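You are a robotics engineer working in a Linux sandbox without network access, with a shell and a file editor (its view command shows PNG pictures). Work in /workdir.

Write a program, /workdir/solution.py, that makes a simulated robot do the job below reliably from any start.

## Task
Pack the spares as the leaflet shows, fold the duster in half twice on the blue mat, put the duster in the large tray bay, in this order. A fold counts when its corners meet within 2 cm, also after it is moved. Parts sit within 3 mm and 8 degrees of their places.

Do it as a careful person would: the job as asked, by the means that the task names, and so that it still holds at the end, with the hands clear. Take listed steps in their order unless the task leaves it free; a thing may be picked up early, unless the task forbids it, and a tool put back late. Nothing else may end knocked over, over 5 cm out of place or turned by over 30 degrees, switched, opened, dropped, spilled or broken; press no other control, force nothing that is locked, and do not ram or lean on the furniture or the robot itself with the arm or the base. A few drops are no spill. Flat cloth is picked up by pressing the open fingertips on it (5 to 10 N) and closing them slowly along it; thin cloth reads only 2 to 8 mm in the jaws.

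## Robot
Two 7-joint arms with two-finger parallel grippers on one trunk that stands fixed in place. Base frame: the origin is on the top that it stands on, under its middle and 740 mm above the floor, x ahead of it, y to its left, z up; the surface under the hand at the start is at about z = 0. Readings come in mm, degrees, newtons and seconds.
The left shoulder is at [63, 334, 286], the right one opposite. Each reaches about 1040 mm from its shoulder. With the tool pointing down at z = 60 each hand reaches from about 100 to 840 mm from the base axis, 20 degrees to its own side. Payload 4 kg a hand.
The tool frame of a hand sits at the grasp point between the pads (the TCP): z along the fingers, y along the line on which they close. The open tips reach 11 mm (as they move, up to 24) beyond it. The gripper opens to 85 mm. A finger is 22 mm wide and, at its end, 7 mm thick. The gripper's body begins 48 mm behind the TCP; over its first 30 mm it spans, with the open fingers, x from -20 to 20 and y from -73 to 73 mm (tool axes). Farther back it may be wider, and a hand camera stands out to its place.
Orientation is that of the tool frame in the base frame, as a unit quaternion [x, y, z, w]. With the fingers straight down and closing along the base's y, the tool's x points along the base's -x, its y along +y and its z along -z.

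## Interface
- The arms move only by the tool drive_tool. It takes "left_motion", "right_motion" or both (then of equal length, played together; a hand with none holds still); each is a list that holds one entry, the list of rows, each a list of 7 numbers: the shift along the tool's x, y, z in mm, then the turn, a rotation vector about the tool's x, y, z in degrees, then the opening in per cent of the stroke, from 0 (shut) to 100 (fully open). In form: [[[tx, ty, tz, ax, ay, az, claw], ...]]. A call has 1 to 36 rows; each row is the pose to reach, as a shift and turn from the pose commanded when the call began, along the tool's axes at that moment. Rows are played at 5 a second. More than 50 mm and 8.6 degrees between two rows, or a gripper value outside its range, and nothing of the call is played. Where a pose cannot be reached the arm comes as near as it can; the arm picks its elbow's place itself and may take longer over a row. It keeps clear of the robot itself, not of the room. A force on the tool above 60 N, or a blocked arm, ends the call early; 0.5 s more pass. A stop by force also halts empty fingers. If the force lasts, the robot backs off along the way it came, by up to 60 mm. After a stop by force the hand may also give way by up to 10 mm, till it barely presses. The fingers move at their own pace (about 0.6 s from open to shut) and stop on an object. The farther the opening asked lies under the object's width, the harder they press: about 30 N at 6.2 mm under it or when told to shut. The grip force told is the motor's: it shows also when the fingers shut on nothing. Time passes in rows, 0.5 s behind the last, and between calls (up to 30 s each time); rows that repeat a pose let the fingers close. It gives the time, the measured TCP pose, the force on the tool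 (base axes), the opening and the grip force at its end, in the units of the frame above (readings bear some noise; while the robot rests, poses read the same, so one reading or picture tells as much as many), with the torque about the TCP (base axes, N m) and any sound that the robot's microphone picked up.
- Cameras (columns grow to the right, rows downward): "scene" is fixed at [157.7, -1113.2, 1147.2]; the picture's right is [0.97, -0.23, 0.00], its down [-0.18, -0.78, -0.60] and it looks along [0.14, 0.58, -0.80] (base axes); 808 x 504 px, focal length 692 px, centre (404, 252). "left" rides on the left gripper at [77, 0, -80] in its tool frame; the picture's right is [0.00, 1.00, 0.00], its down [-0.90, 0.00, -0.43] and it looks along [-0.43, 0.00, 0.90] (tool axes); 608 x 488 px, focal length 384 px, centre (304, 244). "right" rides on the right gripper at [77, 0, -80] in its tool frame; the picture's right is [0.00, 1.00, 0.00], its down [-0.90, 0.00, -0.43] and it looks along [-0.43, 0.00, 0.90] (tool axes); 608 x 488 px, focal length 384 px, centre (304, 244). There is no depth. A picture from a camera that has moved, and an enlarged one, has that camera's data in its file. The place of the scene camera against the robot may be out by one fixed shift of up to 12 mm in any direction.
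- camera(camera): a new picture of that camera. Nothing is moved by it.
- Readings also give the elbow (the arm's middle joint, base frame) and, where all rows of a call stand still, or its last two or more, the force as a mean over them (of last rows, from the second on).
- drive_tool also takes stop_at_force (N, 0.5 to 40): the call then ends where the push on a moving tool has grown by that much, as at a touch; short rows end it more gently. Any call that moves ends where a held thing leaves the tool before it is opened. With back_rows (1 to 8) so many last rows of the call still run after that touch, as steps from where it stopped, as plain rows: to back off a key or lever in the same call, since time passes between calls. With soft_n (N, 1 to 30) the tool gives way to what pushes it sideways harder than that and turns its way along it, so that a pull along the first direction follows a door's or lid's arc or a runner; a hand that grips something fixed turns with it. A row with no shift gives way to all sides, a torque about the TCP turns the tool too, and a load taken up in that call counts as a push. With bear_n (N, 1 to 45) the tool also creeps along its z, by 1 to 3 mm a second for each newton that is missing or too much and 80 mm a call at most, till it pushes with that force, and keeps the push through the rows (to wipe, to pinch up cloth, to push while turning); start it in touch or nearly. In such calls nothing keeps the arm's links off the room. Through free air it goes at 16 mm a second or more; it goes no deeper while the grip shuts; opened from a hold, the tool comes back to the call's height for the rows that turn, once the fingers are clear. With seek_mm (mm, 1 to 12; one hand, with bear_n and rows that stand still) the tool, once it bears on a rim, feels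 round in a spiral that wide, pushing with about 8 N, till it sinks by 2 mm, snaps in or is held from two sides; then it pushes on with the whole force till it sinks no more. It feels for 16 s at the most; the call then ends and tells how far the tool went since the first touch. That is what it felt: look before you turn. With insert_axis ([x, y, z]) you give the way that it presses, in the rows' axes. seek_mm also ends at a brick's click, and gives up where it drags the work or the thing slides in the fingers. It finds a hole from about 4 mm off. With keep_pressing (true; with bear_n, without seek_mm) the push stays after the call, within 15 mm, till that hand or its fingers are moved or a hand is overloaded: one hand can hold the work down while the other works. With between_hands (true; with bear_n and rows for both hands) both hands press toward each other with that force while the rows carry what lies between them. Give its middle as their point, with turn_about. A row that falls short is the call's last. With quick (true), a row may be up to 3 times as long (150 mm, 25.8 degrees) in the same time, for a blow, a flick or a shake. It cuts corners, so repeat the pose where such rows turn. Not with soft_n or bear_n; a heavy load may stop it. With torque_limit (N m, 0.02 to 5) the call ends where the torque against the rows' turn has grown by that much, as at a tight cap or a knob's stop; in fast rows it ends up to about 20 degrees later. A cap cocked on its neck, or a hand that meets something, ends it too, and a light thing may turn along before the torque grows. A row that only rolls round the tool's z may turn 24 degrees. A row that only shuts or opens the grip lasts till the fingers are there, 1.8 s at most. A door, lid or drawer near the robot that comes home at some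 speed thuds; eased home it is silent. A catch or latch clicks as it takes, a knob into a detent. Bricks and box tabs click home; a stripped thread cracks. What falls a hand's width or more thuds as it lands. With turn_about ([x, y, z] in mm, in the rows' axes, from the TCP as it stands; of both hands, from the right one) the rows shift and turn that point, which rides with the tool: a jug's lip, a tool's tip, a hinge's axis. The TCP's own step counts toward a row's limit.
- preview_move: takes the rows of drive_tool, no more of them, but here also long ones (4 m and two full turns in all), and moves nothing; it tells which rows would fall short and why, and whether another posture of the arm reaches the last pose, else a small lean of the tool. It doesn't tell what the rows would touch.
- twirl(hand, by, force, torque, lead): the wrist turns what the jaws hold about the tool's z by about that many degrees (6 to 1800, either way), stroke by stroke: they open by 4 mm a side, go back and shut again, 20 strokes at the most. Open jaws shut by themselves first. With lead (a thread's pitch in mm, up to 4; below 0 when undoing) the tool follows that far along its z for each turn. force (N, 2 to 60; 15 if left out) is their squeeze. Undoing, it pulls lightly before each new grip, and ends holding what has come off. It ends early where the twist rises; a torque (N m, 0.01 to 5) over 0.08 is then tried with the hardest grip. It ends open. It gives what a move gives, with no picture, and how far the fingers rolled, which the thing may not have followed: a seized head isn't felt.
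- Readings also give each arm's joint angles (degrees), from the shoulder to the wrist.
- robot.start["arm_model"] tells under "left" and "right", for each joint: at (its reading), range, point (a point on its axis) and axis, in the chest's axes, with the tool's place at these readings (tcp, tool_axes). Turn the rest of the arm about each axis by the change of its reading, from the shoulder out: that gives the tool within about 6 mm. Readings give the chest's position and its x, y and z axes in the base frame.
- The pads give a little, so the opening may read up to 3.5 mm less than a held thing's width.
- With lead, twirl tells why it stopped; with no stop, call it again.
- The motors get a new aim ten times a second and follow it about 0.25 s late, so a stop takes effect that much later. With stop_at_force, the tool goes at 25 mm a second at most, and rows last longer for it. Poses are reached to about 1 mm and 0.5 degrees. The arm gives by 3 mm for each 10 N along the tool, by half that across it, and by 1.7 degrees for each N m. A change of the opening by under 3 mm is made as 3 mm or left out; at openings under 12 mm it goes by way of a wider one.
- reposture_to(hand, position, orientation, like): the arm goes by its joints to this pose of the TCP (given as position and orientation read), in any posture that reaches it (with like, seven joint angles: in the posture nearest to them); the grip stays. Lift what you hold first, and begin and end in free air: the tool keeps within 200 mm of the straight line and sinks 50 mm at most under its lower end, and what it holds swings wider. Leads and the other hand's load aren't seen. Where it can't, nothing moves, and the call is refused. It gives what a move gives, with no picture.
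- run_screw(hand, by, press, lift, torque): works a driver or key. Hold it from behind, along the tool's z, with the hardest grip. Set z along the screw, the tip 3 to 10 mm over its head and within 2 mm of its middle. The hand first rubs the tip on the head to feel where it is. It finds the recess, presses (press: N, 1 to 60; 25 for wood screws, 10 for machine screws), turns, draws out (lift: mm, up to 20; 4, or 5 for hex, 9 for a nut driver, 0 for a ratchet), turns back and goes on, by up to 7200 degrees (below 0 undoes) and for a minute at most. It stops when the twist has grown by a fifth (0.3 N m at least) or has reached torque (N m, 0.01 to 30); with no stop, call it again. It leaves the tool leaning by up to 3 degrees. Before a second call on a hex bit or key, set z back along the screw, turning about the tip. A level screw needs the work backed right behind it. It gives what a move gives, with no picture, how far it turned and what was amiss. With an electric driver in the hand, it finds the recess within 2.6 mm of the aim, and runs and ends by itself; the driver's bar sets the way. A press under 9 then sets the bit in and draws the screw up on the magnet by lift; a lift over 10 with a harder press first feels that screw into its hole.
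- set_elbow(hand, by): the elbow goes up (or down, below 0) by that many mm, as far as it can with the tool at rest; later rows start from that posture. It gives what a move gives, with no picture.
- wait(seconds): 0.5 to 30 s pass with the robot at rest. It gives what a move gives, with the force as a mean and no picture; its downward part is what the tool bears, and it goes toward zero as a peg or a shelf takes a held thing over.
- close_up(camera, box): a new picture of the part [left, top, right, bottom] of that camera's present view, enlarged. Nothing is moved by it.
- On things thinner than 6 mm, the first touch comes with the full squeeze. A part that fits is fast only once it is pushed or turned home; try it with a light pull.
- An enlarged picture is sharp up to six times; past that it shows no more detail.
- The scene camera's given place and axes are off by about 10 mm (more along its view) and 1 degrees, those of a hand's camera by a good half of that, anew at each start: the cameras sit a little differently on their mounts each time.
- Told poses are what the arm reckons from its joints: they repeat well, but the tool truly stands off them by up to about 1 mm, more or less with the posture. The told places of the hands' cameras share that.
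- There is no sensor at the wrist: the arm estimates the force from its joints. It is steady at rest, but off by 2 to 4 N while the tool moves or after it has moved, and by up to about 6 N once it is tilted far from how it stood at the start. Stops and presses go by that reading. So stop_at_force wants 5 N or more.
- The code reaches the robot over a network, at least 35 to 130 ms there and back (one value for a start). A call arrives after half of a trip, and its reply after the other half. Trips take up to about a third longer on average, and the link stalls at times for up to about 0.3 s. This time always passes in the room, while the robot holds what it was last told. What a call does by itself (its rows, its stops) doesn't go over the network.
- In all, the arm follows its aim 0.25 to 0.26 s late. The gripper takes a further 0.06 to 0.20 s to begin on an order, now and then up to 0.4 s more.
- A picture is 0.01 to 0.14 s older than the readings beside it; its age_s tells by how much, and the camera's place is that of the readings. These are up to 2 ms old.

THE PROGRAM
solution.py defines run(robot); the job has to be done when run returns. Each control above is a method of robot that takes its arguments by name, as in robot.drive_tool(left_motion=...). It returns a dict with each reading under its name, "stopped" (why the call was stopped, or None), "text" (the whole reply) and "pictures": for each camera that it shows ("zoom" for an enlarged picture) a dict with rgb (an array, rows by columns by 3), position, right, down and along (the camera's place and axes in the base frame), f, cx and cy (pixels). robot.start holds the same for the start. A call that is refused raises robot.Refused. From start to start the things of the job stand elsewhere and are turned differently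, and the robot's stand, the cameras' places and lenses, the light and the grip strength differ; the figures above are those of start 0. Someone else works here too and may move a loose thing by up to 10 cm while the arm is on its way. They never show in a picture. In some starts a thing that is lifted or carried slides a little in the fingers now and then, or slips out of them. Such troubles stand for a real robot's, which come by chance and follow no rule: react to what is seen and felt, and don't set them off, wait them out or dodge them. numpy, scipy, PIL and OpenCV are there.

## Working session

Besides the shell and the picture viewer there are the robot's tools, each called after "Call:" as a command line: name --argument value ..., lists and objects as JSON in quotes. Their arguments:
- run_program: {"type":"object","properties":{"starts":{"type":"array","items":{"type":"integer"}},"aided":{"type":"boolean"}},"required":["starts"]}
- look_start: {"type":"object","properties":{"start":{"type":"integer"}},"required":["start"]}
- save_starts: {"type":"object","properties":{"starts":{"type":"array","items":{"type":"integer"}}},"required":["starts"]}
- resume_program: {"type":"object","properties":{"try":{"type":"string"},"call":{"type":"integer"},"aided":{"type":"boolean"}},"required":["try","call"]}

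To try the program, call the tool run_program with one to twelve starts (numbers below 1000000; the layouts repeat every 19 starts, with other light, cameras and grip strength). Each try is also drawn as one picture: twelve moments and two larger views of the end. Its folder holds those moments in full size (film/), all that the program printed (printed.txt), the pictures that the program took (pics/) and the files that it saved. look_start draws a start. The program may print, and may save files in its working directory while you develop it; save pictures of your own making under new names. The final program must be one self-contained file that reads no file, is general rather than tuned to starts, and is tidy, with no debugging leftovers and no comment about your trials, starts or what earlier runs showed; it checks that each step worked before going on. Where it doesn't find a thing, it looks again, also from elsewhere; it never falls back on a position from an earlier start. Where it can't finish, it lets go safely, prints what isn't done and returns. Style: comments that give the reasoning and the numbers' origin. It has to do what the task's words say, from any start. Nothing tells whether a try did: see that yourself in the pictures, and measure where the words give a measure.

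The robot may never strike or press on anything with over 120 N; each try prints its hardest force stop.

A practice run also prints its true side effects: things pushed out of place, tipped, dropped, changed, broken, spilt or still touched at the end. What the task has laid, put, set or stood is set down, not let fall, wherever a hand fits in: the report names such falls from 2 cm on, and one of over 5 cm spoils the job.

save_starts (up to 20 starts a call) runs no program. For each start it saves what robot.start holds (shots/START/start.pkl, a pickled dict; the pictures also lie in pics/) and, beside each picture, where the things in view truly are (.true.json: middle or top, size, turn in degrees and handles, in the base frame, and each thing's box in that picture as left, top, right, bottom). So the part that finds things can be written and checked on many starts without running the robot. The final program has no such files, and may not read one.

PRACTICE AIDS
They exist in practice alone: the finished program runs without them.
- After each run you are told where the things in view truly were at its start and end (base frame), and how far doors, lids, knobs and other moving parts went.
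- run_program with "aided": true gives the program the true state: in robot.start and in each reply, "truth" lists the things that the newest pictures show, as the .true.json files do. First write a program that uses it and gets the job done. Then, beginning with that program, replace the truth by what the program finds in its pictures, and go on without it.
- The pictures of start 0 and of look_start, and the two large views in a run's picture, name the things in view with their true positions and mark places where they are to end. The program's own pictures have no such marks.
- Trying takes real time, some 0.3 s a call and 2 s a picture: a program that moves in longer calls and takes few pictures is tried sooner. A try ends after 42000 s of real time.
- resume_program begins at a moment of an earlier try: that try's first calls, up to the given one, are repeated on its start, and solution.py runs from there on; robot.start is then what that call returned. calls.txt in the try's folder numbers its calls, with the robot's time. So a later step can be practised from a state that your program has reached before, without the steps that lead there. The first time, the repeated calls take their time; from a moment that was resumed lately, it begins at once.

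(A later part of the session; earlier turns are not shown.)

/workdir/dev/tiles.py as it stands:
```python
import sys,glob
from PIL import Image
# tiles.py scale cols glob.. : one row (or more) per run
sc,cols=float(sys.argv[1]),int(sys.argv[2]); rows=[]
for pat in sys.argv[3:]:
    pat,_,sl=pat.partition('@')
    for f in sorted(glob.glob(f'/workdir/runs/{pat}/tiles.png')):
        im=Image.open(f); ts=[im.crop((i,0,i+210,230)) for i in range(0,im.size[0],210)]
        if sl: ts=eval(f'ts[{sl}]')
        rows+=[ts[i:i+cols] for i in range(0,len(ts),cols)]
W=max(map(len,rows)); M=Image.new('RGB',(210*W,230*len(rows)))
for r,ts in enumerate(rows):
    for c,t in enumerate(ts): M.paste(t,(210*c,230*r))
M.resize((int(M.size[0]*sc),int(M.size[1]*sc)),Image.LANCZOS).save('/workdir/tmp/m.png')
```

```bash
cd /workdir; for s in 0 2 3 4 5 6 7 13; do awk '/FLAT/{f=1} f' runs/143_start$s/log.txt | grep -E "corner 1" | sed -n 2p | tr -s ' ' | cut -c1-130; done; cat dev/src/e_pack.py
```

```text
[229] corner 1 [-82. 153.1] [-106.2 152.7] -87,156,19 -107,156,17 -98,162,7 -105,157,6 |22
[232] corner 1 [-75.5 158.3] [-105.6 156. ] -78,161,16 -102,166,9 -100,166,8 -107,158,8 |30
[298] corner 1 [-90. 160.7] [-108.2 159.6] -88,160,10 -85,143,8 -107,160,9 -107,157,4 |28
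[291] corner 1 [-131.3 122.4] [-161.4 141.3] -135,127,11 -141,152,12 -165,142,4 -109,148,4 |57
[192] corner 1 [-83.7 158.8] [-105.4 156.6] -83,159,17 -101,157,9 -98,160,8 -106,155,9 |24
[202] corner 1 [-99.2 160.5] [-107.3 160.1] -94,164,18 -105,162,9 -99,161,4 -101,157,4 |17
[214] corner 1 [-108.2 162.2] [-110.1 161.1] -109,164,18 -112,161,16 -112,158,5 -99,156,4 |19
[278] corner 1 [-101.8 158.6] [-115.6 152.8] -104,157,9 -115,155,16 -100,163,9 -111,157,4 |19


# --------------------------------------------------------------------------- the spares

CARRY = 64.0   # height of a carried part's lowest point: the tallest thing on its way stands 50 high
# Places in the empty bay, clear of its label, where a fallen part is laid and then stood up.
LAY_AT, STAND_AT = (0.0, -115.0), (0.0, -15.0)


class Packer:
    """Puts the spares into their holders with the right hand."""

    def __init__(self, bench):
        self.bench, self.arms = bench, bench.arms
        self.loose = {}      # part -> (foot, turn of its label), while it is known to stand there
        self.last = {}       # part -> where it was last seen or held
        self.packed = []
        self.misses = 0      # grips that have failed in a row

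    def pack_all(self):
        self.survey()
        for spare in SPARES:
            # A part that fell upside down among the holders needs five rounds.
            if not any(self.pack(spare, attempt) for attempt in range(12)):
                raise Trouble(f"the {spare.name} could not be packed")
            self.packed.append(spare)

    def pack(self, spare, attempt):
        self.sight(spare)
        if spare not in self.loose:
            if attempt and self.sits(spare):
                return True
            if not self.recover(spare):
                return False
        load = self.pick(spare)
        self.misses = self.misses + 1 if load is None else 0
        return load is not None and self.seat(spare, *load) and self.sits(spare)

    # ---- finding

    def lookouts(self):
        tray = self.bench.tray
        for u, v, yaw in ((190, 20, 180), (0, 0, 180), (200, -110, 180), (190, 120, 90), (330, 0, 180), (-60, 90, 180)):
            yield Pose.looking(tray(u, v), 400, tray.yaw + yaw, 8, gap=STROKE)

    def survey(self):
        """Look over the table round the tray, place by place, until all parts have been seen standing."""
        for pose in self.lookouts():
            view = self.bench.look("right", pose)
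            for spare in (s for s in SPARES if s not in self.loose):
                spots = [at_height(view.hit(px.mean(axis=0), np.mean(spare.band)), 0) for px in view.spots(spare.colour)]
                fits = [view.part(spare, c, 8) for c in spots if np.any(abs(self.bench.tray.local(c)) > TRAY_HALF)]
                # The leaflet's drawings have the parts' colours too, but no wood round them.
                fits = [f for f in fits if f[2] > 0.55 and
                        view.plan(view.colour("wood"), Frame(f[0], 0), 0, spare.radius + 22, 2).mean() > 0.25]
                if fits:
                    self.loose[spare] = max(fits, key=lambda f: f[2])[:2]
            if len(self.loose) == len(SPARES):
                break
        log("survey", {s.name[:6]: c[0][:2].round().tolist() for s, c in self.loose.items()})

    def refit(self, view, spare):
        """Refit the tray's frame on the empty holders in view, so that it is exact at this part's."""
        bench, z = self.bench, (TRAY_FLOOR + RING_TOP) / 2
        found = {s: view.hit(px, RING_TOP if s.boxy else z)
                 for _, s, px in bench.rings(view, 12, [s for s in SPARES if s not in self.packed])}
        anchors = sorted(found, key=lambda s: np.hypot(*np.subtract(s.seat, spare.seat)))
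        for anchor in anchors:
            arms = [(found[s] - found[anchor], bench.tray(*s.seat) - bench.tray(*anchor.seat)) for s in anchors if s is not anchor]
            turns = [wrap(bearing(a) - bearing(b)) for a, b in arms if abs(np.hypot(*a[:2]) - np.hypot(*b[:2])) < 1.5]
            if turns or len(found) == 1:
                # One pair of holders gives the turn to a degree only, so the old turn counts as well.
                yaw = bench.tray.yaw + np.median(turns + [0.0])
                log("  refit", anchor.name, (found[anchor] - bench.tray(*anchor.seat))[:2], np.array(turns))
                bench.tray = Frame(found[anchor] - Frame((0, 0), yaw)(*anchor.seat), yaw)
                return True
        return False

    def sight(self, spare):
        """Measure the part's holder from right above it: the arm is then as it will be when it brings the part."""
        for _ in range(2):
            tray = self.bench.tray
            self.arms.lift(HOVER, "right")
            view = self.bench.look("right", Pose(tray(*spare.seat, HOVER), tray.yaw + 180))
            if self.refit(view, spare) or any(self.in_seat(view, s) for s in self.packed[-2:]):
                return
            log("  TRAY?", spare.name, show=True)
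            self.bench.find_tray()

    def in_seat(self, view, spare):
        tray = self.bench.tray
        foot, turn, quality = view.part(spare, tray(*spare.seat, TRAY_FLOOR), 8, seated=True)
        log("  in seat", spare.name, (foot - tray(*spare.seat))[:2], turn, round(quality, 2))
        # One that stands on the rim shows 6 mm off from here; a label may be 8 degrees off.
        return quality > 0.45 and np.linalg.norm(tray.local(foot) - spare.seat) < 3.2 and (
            turn is None or abs(wrap(turn - tray.yaw, 180)) < 5)

    def sits(self, spare):
        tray = self.bench.tray
        view = self.bench.look("right", Pose(tray(*spare.seat, HOVER), tray.yaw + 180))
        if self.in_seat(view, spare):
            return True
        log("  NOT SEATED", spare.name, show=True)
        return False

    def known(self, view, spare):
        """Mask of what may be mistaken for this part: its holder, the packed parts, the bay's label."""
        tray, mask = self.bench.tray, np.zeros(view.light.shape, np.uint8)
        shapes = [(BAY_CENTRE, (94, 28), (TRAY_FLOOR,))]
        shapes += [(s.seat, np.array(s.size) + 11, (TRAY_FLOOR, RING_TOP)) for s in self.packed + [spare]]
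        shapes += [(s.seat, np.array(s.size) + 3, (TRAY_FLOOR, TRAY_FLOOR + s.height)) for s in self.packed]
        if spare.colour == "black":   # the fingers, and the shade in the small rings
            mask[285:] = 1
            shapes += [(s.seat, s.size, (RING_TOP,)) for s in SPARES if s.radius < 12]
        for place, size, band in shapes:
            cv2.fillConvexPoly(mask, view.outline(tray(*place), size, band, tray.yaw).astype(np.int32), 1)
        return mask > 0

    def track_down(self, spare):
        """Foot and rotation of a part that may have fallen, rolled or been moved."""
        bench, tray = self.bench, self.bench.tray
        yaw, tried = tray.yaw + 180, []

        def known(view):
            return self.known(view, spare)

        def over(p, aside, slant, distance, gap):
            # The leaflet leans back from v = 200 on; below v = 215 the hand stays well clear of it.
            u, v = tray.local(p) + (-25, aside)
            return Pose.looking(tray(u, min(v, 215), 20), distance, yaw, slant, gap)

        first = [over(self.last[spare], 0, 15, 330, STROKE)] if spare in self.last else []
        for pose in first + list(self.lookouts()):
            view, guesses = bench.look("right", pose), []
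            for colour in {c for c, _, _ in spare.bands if c == spare.colour or np.mean(spare.colours == c) > 0.45}:
                for px in view.spots(colour):
                    seeds = np.concatenate([view.hit(px, z) for z in (10, 20, 30, 40)])
                    u, v = tray.local(seeds.mean(axis=0))
                    if u > -160 and v < 260:   # not the duster, nor the leaflet's drawings
                        foot, turn, quality = fit_pose(spare, [view], known, colour, seeds, 5, 400)
                        place = foot + turn.apply(spare.skin.mean(axis=0))
                        if quality > 0.25:
                            guesses.append((quality - np.hypot(*(place - self.last.get(spare, place))[:2]) / 500, place, colour, seeds))
            for _, place, colour, seeds in sorted(guesses, key=lambda g: -g[0])[:3]:
                if all(np.linalg.norm((place - p)[:2]) > 15 for p in tried):
                    tried.append(place)
                    # From three sides, each about 25 degrees off plumb, for its height and tilt.
                    views = [bench.look("right", over(place, aside, slant, 250, 0)) for aside, slant in ((100, 10), (0, 30), (-100, 10))]
                    foot, turn, quality = fit_pose(spare, views, known, colour, seeds)
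                    log("  FOUND", spare.name, tray.local(foot), foot[2], "axis", (10 * turn.apply(UP) @ np.array([tray.u, tray.v, UP]).T).round(), quality, show=True)
                    if quality > 0.33:
                        return foot, turn
        raise Trouble(f"the {spare.name} was not found")

    # ---- picking up

    def room(self, spare, place, yaw, gap, z):
        """How far the open fingers, with their tips at the height z, stay from what else stands there."""
        tray = self.bench.tray
        x, y = np.meshgrid(np.linspace(-11, 11, 7), np.outer((-1, 1), (0, 0.5, 1)))

        def fingers(top):   # 22 wide; 7 thick at the tip and a millimetre more for each 4 above it
            return tray.local(Frame(place, yaw)(x.ravel(), (np.sign(y + 1e-9 * np.repeat((-1, 1), 3)[:, None]) * gap / 2
                                                           + y * (7 + (top - z) / 4)).ravel()))

        things = [(s.seat, s.radius + s.play + RING_WALL, RING_TOP) for s in SPARES]
        things += [(s.seat, s.radius, TRAY_FLOOR + s.height) for s in self.packed]
        things += [(tray.local(foot), s.radius, s.height) for s, (foot, _) in self.loose.items() if s is not spare]
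        room = [np.linalg.norm(fingers(top) - c, axis=1).min() - r for c, r, top in things if top > z - 1]
        if z < TRAY_RIM + 1:
            p = fingers(TRAY_RIM)
            edge = np.max(abs(p) - TRAY_HALF, axis=1)
            room += [abs(edge + 1.5).min() - 1.5, np.maximum(abs(p[:, 1] - DIVIDER) - 1.5, edge).min()]
        return min(room + [8.0])

    @staticmethod
    def across(spare, turn, yaw):
        """Width of the standing part between jaws at this yaw."""
        return spare.size[0] if spare.boxy and abs(wrap(turn - yaw, 180)) > 45 else spare.size[1]

    def grip_yaw(self, spare, foot, turn):
        """The yaw that leaves the open fingers most room. The camera stays on the side off the leaflet,
        and a label lies along the fingers' width if it can, as there is most room so at the holder."""
        tray = self.bench.tray
        yaws = tray.yaw + np.arange(30, 211, 10)
        if spare.boxy:
            yaws = [tray.yaw + 120 + wrap(turn + k - tray.yaw - 120, 180) for k in (0, 90)]
        return max(yaws, key=lambda yaw: self.room(spare, foot, yaw, self.across(spare, turn, yaw) + 12, foot[2] + spare.tips)
                   - (abs(yaw - tray.yaw - 180) / 60 if turn is None else abs(wrap(turn - yaw, 180)) / 20))

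    def holds(self, width):
        return self.arms.now["right_grip_force"] > 6 and width - 6 < self.arms.width("right") < width + 4

    def pick(self, spare):
        """Grip a standing part. Gives its width, its label's turn in the jaws and the TCP's height over its foot."""
        arms = self.arms
        foot, turn = self.loose.pop(spare)
        yaw = self.grip_yaw(spare, foot, turn)
        self.last[spare] = foot
        # Look from right above it, and again from half way down: it may have been moved meanwhile.
        for z in (HOVER, foot[2] + max(spare.height + 50, 100)):
            view = self.bench.look("right", Pose(at_height(foot, z), yaw, gap=62))
            seen, turn, quality = view.part(spare, foot, 10)
            log(" ", spare.name, "seen", seen - foot, turn, round(quality, 2), "yaw", round(yaw))
            if quality < 0.5 or np.linalg.norm(seen - foot) > 5:
                log("  MOVED", spare.name, z, quality, seen - foot, show=True)
                return None
            foot = seen
            if spare.boxy:
                yaw += wrap(turn - yaw, 90)
        width = self.across(spare, turn, yaw)
        grip = Pose(foot + (spare.tips + tip_length(width)) * UP, yaw, gap=width + 12)
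        arms.settle("right", grip.but(place=foot + (spare.height + 30) * UP))
        if arms.go(5.0, right=grip, stop_at_force=7):
            arms.jaws(2, right=width - 4)   # some 18 N: a firm hold, but not the hardest
            log("  gripped", arms.width("right"), arms.now["right_grip_force"], arms.measured("right").place - grip.place)
            if self.holds(width):
                return width, None if turn is None else turn - yaw, grip.place[2] - foot[2]
            arms.jaws(right=width + 12)
        log("  MISSED", spare.name, arms.now["stopped"], show=True)
        return None

    # ---- putting in

    def carry(self, spare, width, *poses):
        """False if the part slips out on the way."""
        self.arms.go(25.0, right=list(poses))
        self.last[spare] = self.arms.aim["right"].place
        if not self.holds(width):
            log("  LOST", spare.name, self.bench.tray.local(self.last[spare]), show=True)
        return self.holds(width)

    def seat(self, spare, width, twist, stem):
        arms, bench = self.arms, self.bench
        picked, (u, v), high = arms.aim["right"], spare.seat, stem + CARRY
        # By way of the empty bay, where a part that slips does no harm and is easily picked up again.
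        if not self.carry(spare, width, picked.but(place=at_height(picked.place, max(high, picked.place[2] + 25))),
                          Pose(bench.tray(u - 15, 0, high), bench.tray.yaw + 180)):
            return False
        view = bench.look("right")
        if not any(np.linalg.norm(view.project(bench.tray(*s.seat, 12)) - px) < 6
                   for _, s, px in bench.rings(view, 8, [s for s in SPARES if s not in self.packed])):
            log("  TRAY MOVED?", spare.name, show=True)
            self.sight(spare)
        tray = bench.tray
        # Jaws across the rows leave most room; a label has to lie along them, as in the leaflet.
        yaw = tray.yaw + (180 if twist is None else 135 + wrap(45 - twist, 180))
        above = Pose(tray(u, v, stem + RING_TOP + 8), yaw)
        if not self.carry(spare, width, arms.aim["right"].but(yaw=yaw), above.but(place=tray(u, v, high)), above):
            return False
        arms.settle("right", above)
        log("  above", arms.measured("right").place - above.place, arms.measured("right").yaw - yaw)

        def on_rim():   # the rim is 16 mm over the floor; the part may have slid down a little in the jaws
            return arms.measured("right").place[2] - stem - TRAY_FLOOR > 10

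        arms.touch("right", RING_TOP - TRAY_FLOOR + 11, 6)
        short = arms.measured("right").place[2] - stem - TRAY_FLOOR
        log("  down", spare.name, short, arms.force("right"), show=abs(short) > 2.5)
        if on_rim() and self.holds(width):
            arms.play({"right": [arms.aim["right"]] * 2}, bear_n=8, seek_mm=6)
            log("  seek", arms.measured("right").place[2] - stem - TRAY_FLOOR, show=True)
            if on_rim() and self.holds(width):   # it must have shifted in the jaws: grip it anew
                aside = Pose(tray(*STAND_AT, high), yaw)
                if self.carry(spare, width, above.but(place=tray(u, v, high)), aside):
                    self.set_down(spare, width, aside.but(place=tray(*STAND_AT, stem + TRAY_FLOOR)))
                return False
        arms.jaws(2, right=width + 7)
        arms.lift(HOVER, "right")
        return True

    def set_down(self, spare, width, pose):
        """Lower the part until it is felt to rest, near `pose`; let go and draw back along the fingers."""
        arms = self.arms
        if self.carry(spare, width, pose.shifted(15 * UP)):
            arms.touch("right", 25, 6)
            log("  set down", arms.measured("right").place[2] - pose.place[2], show=True)
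            arms.jaws(3, right=width + 14)
            there = arms.aim["right"]
            back = there.shifted(there.turn.apply(-45 * UP) + 10 * UP)
            arms.go(20.0, right=[back, back.but(place=at_height(back.place, 130))])
            arms.go(right=Pose(at_height(pose.place, HOVER), pose.yaw))

    # ---- a part that isn't standing where it stood

    def recover(self, spare):
        """Find the part anew. True if it stands upright; if not, it is brought one step nearer to that."""
        tray = self.bench.tray
        foot, turn = self.track_down(spare)
        axis = turn.apply(UP)
        body = foot + turn.apply(spare.skin)
        if spare.two_headed:
            # The spool may stand on either end. Of the fuse pack only the label tells the top; while that
            # is out of sight any side will do for it, as long as all quarter turns go the same way.
            up = tray.v if abs(axis[2]) < 0.9 else -UP if spare.boxy else UP
            if axis @ up < 0:
                foot, turn, axis = foot + spare.height * axis, turn * Rotation.from_euler("x", 180, degrees=True), -axis
        top = at_height(body.mean(axis=0), body[:, 2].max())
        upright = self.bench.look("right", Pose(at_height(top, HOVER), tray.yaw + 180)).printed(top) if spare.boxy else axis[2] > 0.9
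        self.last[spare] = middle = body.mean(axis=0)
        if upright:
            floors = (TRAY_FLOOR, RING_TOP) if np.all(abs(tray.local(middle)) < TRAY_HALF) else (0.0,)
            near = at_height(middle, min(floors, key=lambda z: abs(z - body[:, 2].min())))
            near, label, quality = self.bench.look("right", Pose(at_height(near, HOVER), tray.yaw + 180)).part(spare, near, 8)
            if quality > 0.5 and self.misses < 2:
                self.loose[spare] = near, label
                return True
        # The way that its top end points, or will point after a quarter turn.
        way = bearing(axis) if abs(axis[2]) < 0.9 else bearing(turn.apply([1, 0, 0])) if spare.boxy else tray.yaw + 90
        u, v = tray.local(middle) - LAY_AT
        ready = abs(u) < 65 and -25 < v < 120 and abs(wrap(way - tray.yaw - 90, 360 if abs(axis[2]) < 0.9 else 90)) < 35
        if ready and abs(axis[2]) > 0.9:
            way = tray.yaw + 90 + wrap(way - tray.yaw - 90, 90)
        self.turn_over(spare, foot, turn, way, ready and not upright and axis[2] < 0.5)
        return False

    def turn_over(self, spare, foot, turn, way, tip):
        """Take the part across its axis and lay it in the bay with `way` toward the holders; or, if it
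        lies so already, `tip` it up by a quarter turn: the fingers lean 20 degrees one way to take it
        and 70 the other way to stand it, which keeps both the camera and the wrist off the tray."""
        arms, tray = self.arms, self.bench.tray
        axis, body = turn.apply(UP), foot + turn.apply(spare.skin)
        if tip:   # it rests on the bay's floor, which is known better than the pictures give its height
            foot, body = (p + (TRAY_FLOOR - body[:, 2].min()) * UP for p in (foot, body))
        plans = []
        for along in (0,) if tip else (0, -5, 5, -10, 10):
            at = foot + (spare.tips + along) * axis
            for askew in (0,) if tip or spare.boxy else (0, -20, 20) if abs(axis[2]) < 0.9 else range(-90, 90, 30):
                yaw = 135 + wrap(way + askew + 180 - 135, 360 if tip else 180)
                x, y = Frame(at, yaw).local(body).T
                y = y[abs(x) < 12]
                place = at + heading(yaw + 90) * (y.max() + y.min()) / 2
                for z in (max(at[2] - 4, body[:, 2].min() + 5.5), RING_TOP + 1.5, TRAY_RIM + 1.5):
                    # Room for the fingers comes first, then a hold below the part's widest place.
                    merit = min(self.room(spare, place, yaw, np.ptp(y) + 6, z), 3) - abs(z - at[2] + 4) / 3
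                    plans.append((merit - abs(along) / 8 - abs(askew) / 40 - 9 * (z < at[2] - 5), at_height(place, z), yaw, askew))
        plans.sort(key=lambda plan: -plan[0])
        merit, tips, yaw, askew = plans[0 if tip else self.misses]   # another hold, if the best one keeps failing
        x, y = Frame(tips, yaw - askew).local(body).T
        width = np.ptp(y[abs(x) < 9])
        gap = width + 6 + abs(askew) / 3 + np.clip(2 * self.room(spare, tips, yaw, width + 8, tips[2]), 0, 8)
        grip = Pose.of_tips(tips, yaw, -20 * tip * heading(way), gap)
        log("  TIP" if tip else "  LAY", spare.name, merit, tray.local(tips), tips[2], yaw, width, gap, show=True)
        arms.go(right=grip.but(place=at_height(grip.place, HOVER)))
        arms.settle("right", grip.but(place=at_height(grip.place, 85)))
        if not arms.go(5.0, right=grip, stop_at_force=6):
            log("  blocked", arms.measured("right").place[2] - grip.place[2], show=True)
            arms.go(right=arms.aim["right"].shifted(1.5 * UP))
        arms.jaws(3, right=width - 5)
        log("  width", arms.width("right"), arms.now["right_grip_force"], show=True)
        if not self.holds(width):
            arms.jaws(right=gap)
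            self.misses += 1
            return
        held, self.misses = arms.aim["right"], 0
        if tip:
            end = Pose.of_tips(tray(*STAND_AT), tray.yaw + 270, 70 * tray.v, width - 5)
        else:
            end = Pose(tray(*LAY_AT), yaw + wrap(tray.yaw + 90 - way - askew + yaw - 135) + 135 - yaw, gap=width - 5)
        swing = end.turn * held.turn.inv()
        end.place[2] = TRAY_FLOOR - swing.apply(body - held.place)[:, 2].min()
        high = held.place[2] + CARRY - body[:, 2].min()
        if self.carry(spare, width, held.but(place=at_height(held.place, high)), end.but(place=at_height(end.place, high))):
            self.set_down(spare, width, end)
```

```bash
cd /workdir; grep -n "def \|^class " dev/src/b_see.py; sed -n '/^def fit_pose/,$p' dev/src/b_see.py; sed -n '/    def tray(self)/,/^    def [a-z_]*(self, [a-z]/p' dev/src/b_see.py | head -40; cat dev/build.sh; cat solution.py
```

```text
5:def soft(margin, width):
9:class View:
12:    def __init__(self, picture, mount=np.zeros(6), white=np.ones(3)):
21:    def set_mount(self, mount):
26:    def set_white(self, white):
33:    def project(self, points):
37:    def hit(self, pixels, z):
43:    def plan(self, image, frame, z, half, step, outside=0.0):
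49:    def colour(self, name):
75:    def pale(self, limit):
78:    def shade(self):
88:    def outline(self, centre, size, band, yaw=0.0):
99:    def match(self, likeness, shape, centre, z, reach):
111:            def paint(polygon):
132:    def holder(self, spare, tray, reach):
138:        def shape(paint, c):
147:    def part(self, spare, near, reach, seated=False):
156:        def fit(centre, yaw, reach):
157:            def shape(paint, c):
180:    def printed(self, centre):
185:    def grain(self, likeness, centre, z, radius):
197:    def spots(self, colour):
207:    def tray(self):
226:    def mat(self):
239:    def mat_edge(self, side, reach):
250:def fit_mount(views, misses, frame, mount):
253:    def residuals(x):
264:def fit_pose(spare, views, known, colour, seeds, rounds=9, crowd=1500):
276:    def rate(places, turns):
def fit_pose(spare, views, known, colour, seeds, rounds=9, crowd=1500):
    """Foot, rotation and quality (0 to 1) of a part that may lie any way: a crowd of guesses, each
    with its stretch of that `colour` at one of `seeds`, is bred toward the pose whose surface best covers
    its colours in all views. `known(view)` masks what else may have those colours."""
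    rng = np.random.default_rng(0)
    proofs = []
    for view in views:
        proof = np.array([2 * view.colour(band[0]) - 1 for band in spare.bands])
        proofs.append(np.pad(np.where(known(view) & (proof > 0), 0.2 * proof, proof), ((0, 0), (1, 1), (1, 1))))
    pivot = spare.skin[spare.colours == colour, 2].mean() * UP
    telling = (spare.colours == spare.colour) | (spare.colours == "copper")

    def rate(places, turns):
        matrices = turns.as_matrix().transpose(0, 2, 1)
        points, normals = places[:, None] + (spare.skin - pivot) @ matrices, spare.normals @ matrices
        agreed = matched = shown = 0.0
        for view, proof in zip(views, proofs):
            ray = view.place - places
            facing = np.maximum(normals @ (ray / np.linalg.norm(ray, axis=1, keepdims=True))[..., None], 0)[..., 0]
            px = np.clip(np.round(view.project(points)).astype(int) + 1, 0, np.array(proof.shape[:0:-1]) - 1)
            votes = facing * proof[spare.paint, px[..., 1], px[..., 0]]
            agreed += votes.sum(axis=1) / len(views)
            matched += np.maximum(votes, 0) @ telling
            shown += facing @ telling
        # It can't reach into the table, and of two poses that look alike it is in the lower, resting one.
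        sunk = np.maximum(-points[..., 2].min(axis=1), 0)
        upward = abs(matrices[:, :, 2])
        resting = upward.max(axis=1) if spare.boxy else np.maximum(upward[:, 2], np.hypot(upward[:, 0], upward[:, 1]))
        merit = agreed - 2 * sunk - 0.15 * points[..., 2].mean(axis=1) + 5 * resting ** 60
        return merit, matched / (shown + 1)

    places = seeds[rng.integers(len(seeds), size=crowd)]
    # Two thirds of the guesses begin standing or lying flat, the rest anyhow.
    tilts = np.c_[rng.uniform(0, 360, crowd), 90 * rng.integers(3, size=crowd), 90 * rng.integers(2, size=crowd)]
    tilts[::3, 1:] = rng.uniform(0, 180, tilts[::3, 1:].shape)
    turns = Rotation.from_euler("ZYZ", tilts, degrees=True)
    for k in range(rounds):
        merit, quality = rate(places, turns)
        # Fewer and fewer parents, so that a pose and its reverse both get their chance.
        best = np.argsort(-merit)[:max(4, crowd // 8 >> k)]
        result = places[best[0]] - turns[best[0]].apply(pivot), turns[best[0]], float(quality[best[0]])
        parents = best[np.arange(crowd) % len(best)]
        spread = 0.75 ** k * rng.normal(size=(2, crowd, 3)) * rng.random((2, crowd, 1))
        spread[1, rng.random(crowd) < 0.5, :2] = 0   # half of the children only swivel
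        spread[:, :len(best)] = 0
        places = places[parents] + 7 * spread[0]
        turns = Rotation.from_rotvec(35 * spread[1], degrees=True) * turns[parents]
    return result
    def tray(self):
        """The tray's frame, from the pattern of its bright rings; None if they don't show."""
        middle, half, step = self.hit(self.middle, RING_TOP), 400, 2.0
        frame, maps = Frame(middle, 0), []
        g = np.hypot(*np.mgrid[-16:17, -16:17]) * step
        for spare in RINGED:
            r = spare.size[0] / 2 + spare.play + RING_WALL / 2
            on, off = np.float32(abs(g - r) < 3), np.float32(abs(g - r - 9) < 2)
            plan = self.plan(self.colour(spare.holder), frame, 12, half, step)
            maps.append(cv2.dilate(cv2.filter2D(plan, -1, on / on.sum() - off / off.sum()), np.ones((3, 3))))
        best = (0.0, None)
        for yaw in range(-180, 180, 2):
            offsets = [Frame((0, 0), yaw)(s.seat[0], s.seat[1] - 97)[:2] / step for s in RINGED]
            score = sum(np.roll(m, -np.round(o).astype(int), (0, 1)) for m, o in zip(maps, offsets))
            if score.max() > best[0]:
                rows = frame(*(np.array(np.unravel_index(score.argmax(), score.shape)) * step - half))
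                best = (score.max(), Frame(rows - 97 * heading(yaw + 90), yaw))
        return best[1] if best[0] > 1.0 else None   # at least two or three rings agree

    def mat(self):
        """The mat's frame, to within a quarter turn, from where blue ends in a square; None if it doesn't show."""
        frame, half, step = Frame(self.hit(self.middle, MAT_TOP), 0), 500, 5.0
        blue = self.plan(self.colour("mat"), frame, MAT_TOP, half, step)
        best = (0.0, None)
        for yaw in range(0, 90, 2):
            beyond = abs(Frame((0, 0), yaw).local(np.dstack(np.mgrid[-62:63, -62:63] * step))).max(axis=2) - MAT_HALF
            on, off = (np.float32(abs(beyond - side) < 12) for side in (-12, 12))
            score = cv2.filter2D(blue, -1, on / on.sum() - off / off.sum(), borderType=cv2.BORDER_CONSTANT)
            if score.max() > best[0]:
                best = (score.max(), Frame(frame(*(np.array(np.unravel_index(score.argmax(), score.shape)) * step - half)), yaw))
        return best[1] if best[0] > 0.35 else None   # more than one side agrees

    def mat_edge(self, side, reach):
#!/bin/bash
cat /workdir/dev/src/*.py > /workdir/dev/main.py
import sys; sys.path.insert(0,'/workdir/dev')
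from ex5 import *
def run(robot):
    b,F,a,mat=begin4(robot,'143_start5',190)
    o,q=F.measure('left',mat(-30,85),330)
    u=unit(q[0]-q[1]); v=unit(q[1]-q[2]); peek(b,F,q,1,'before')
    top=corners()[ORD[0][0]]
    knead(F,top-11*v,u); peek(b,F,q,1,'kneaded')
    F.pat('left',F.yaw+90,[top-9*v+d*u for d in(40,27,14,5)],4); peek(b,F,q,1,'patted')
    top=corners()[ORD[0][0]]
    knead(F,top-11*v,u,wide=54,narrow=16); peek(b,F,q,1,'kneaded')
    F.pat('left',F.yaw+90,[top-9*v+d*u for d in(40,27,14,5)],4); peek(b,F,q,1,'patted')
```

```bash
cd /workdir; python3 dev/tiles.py 0.72 10 '143_start0@2:11' '143_start3@2:12' '143_start4@5:15' '143_start13@2:12' '143_start7@2:11'
```

```text
(no output)
```

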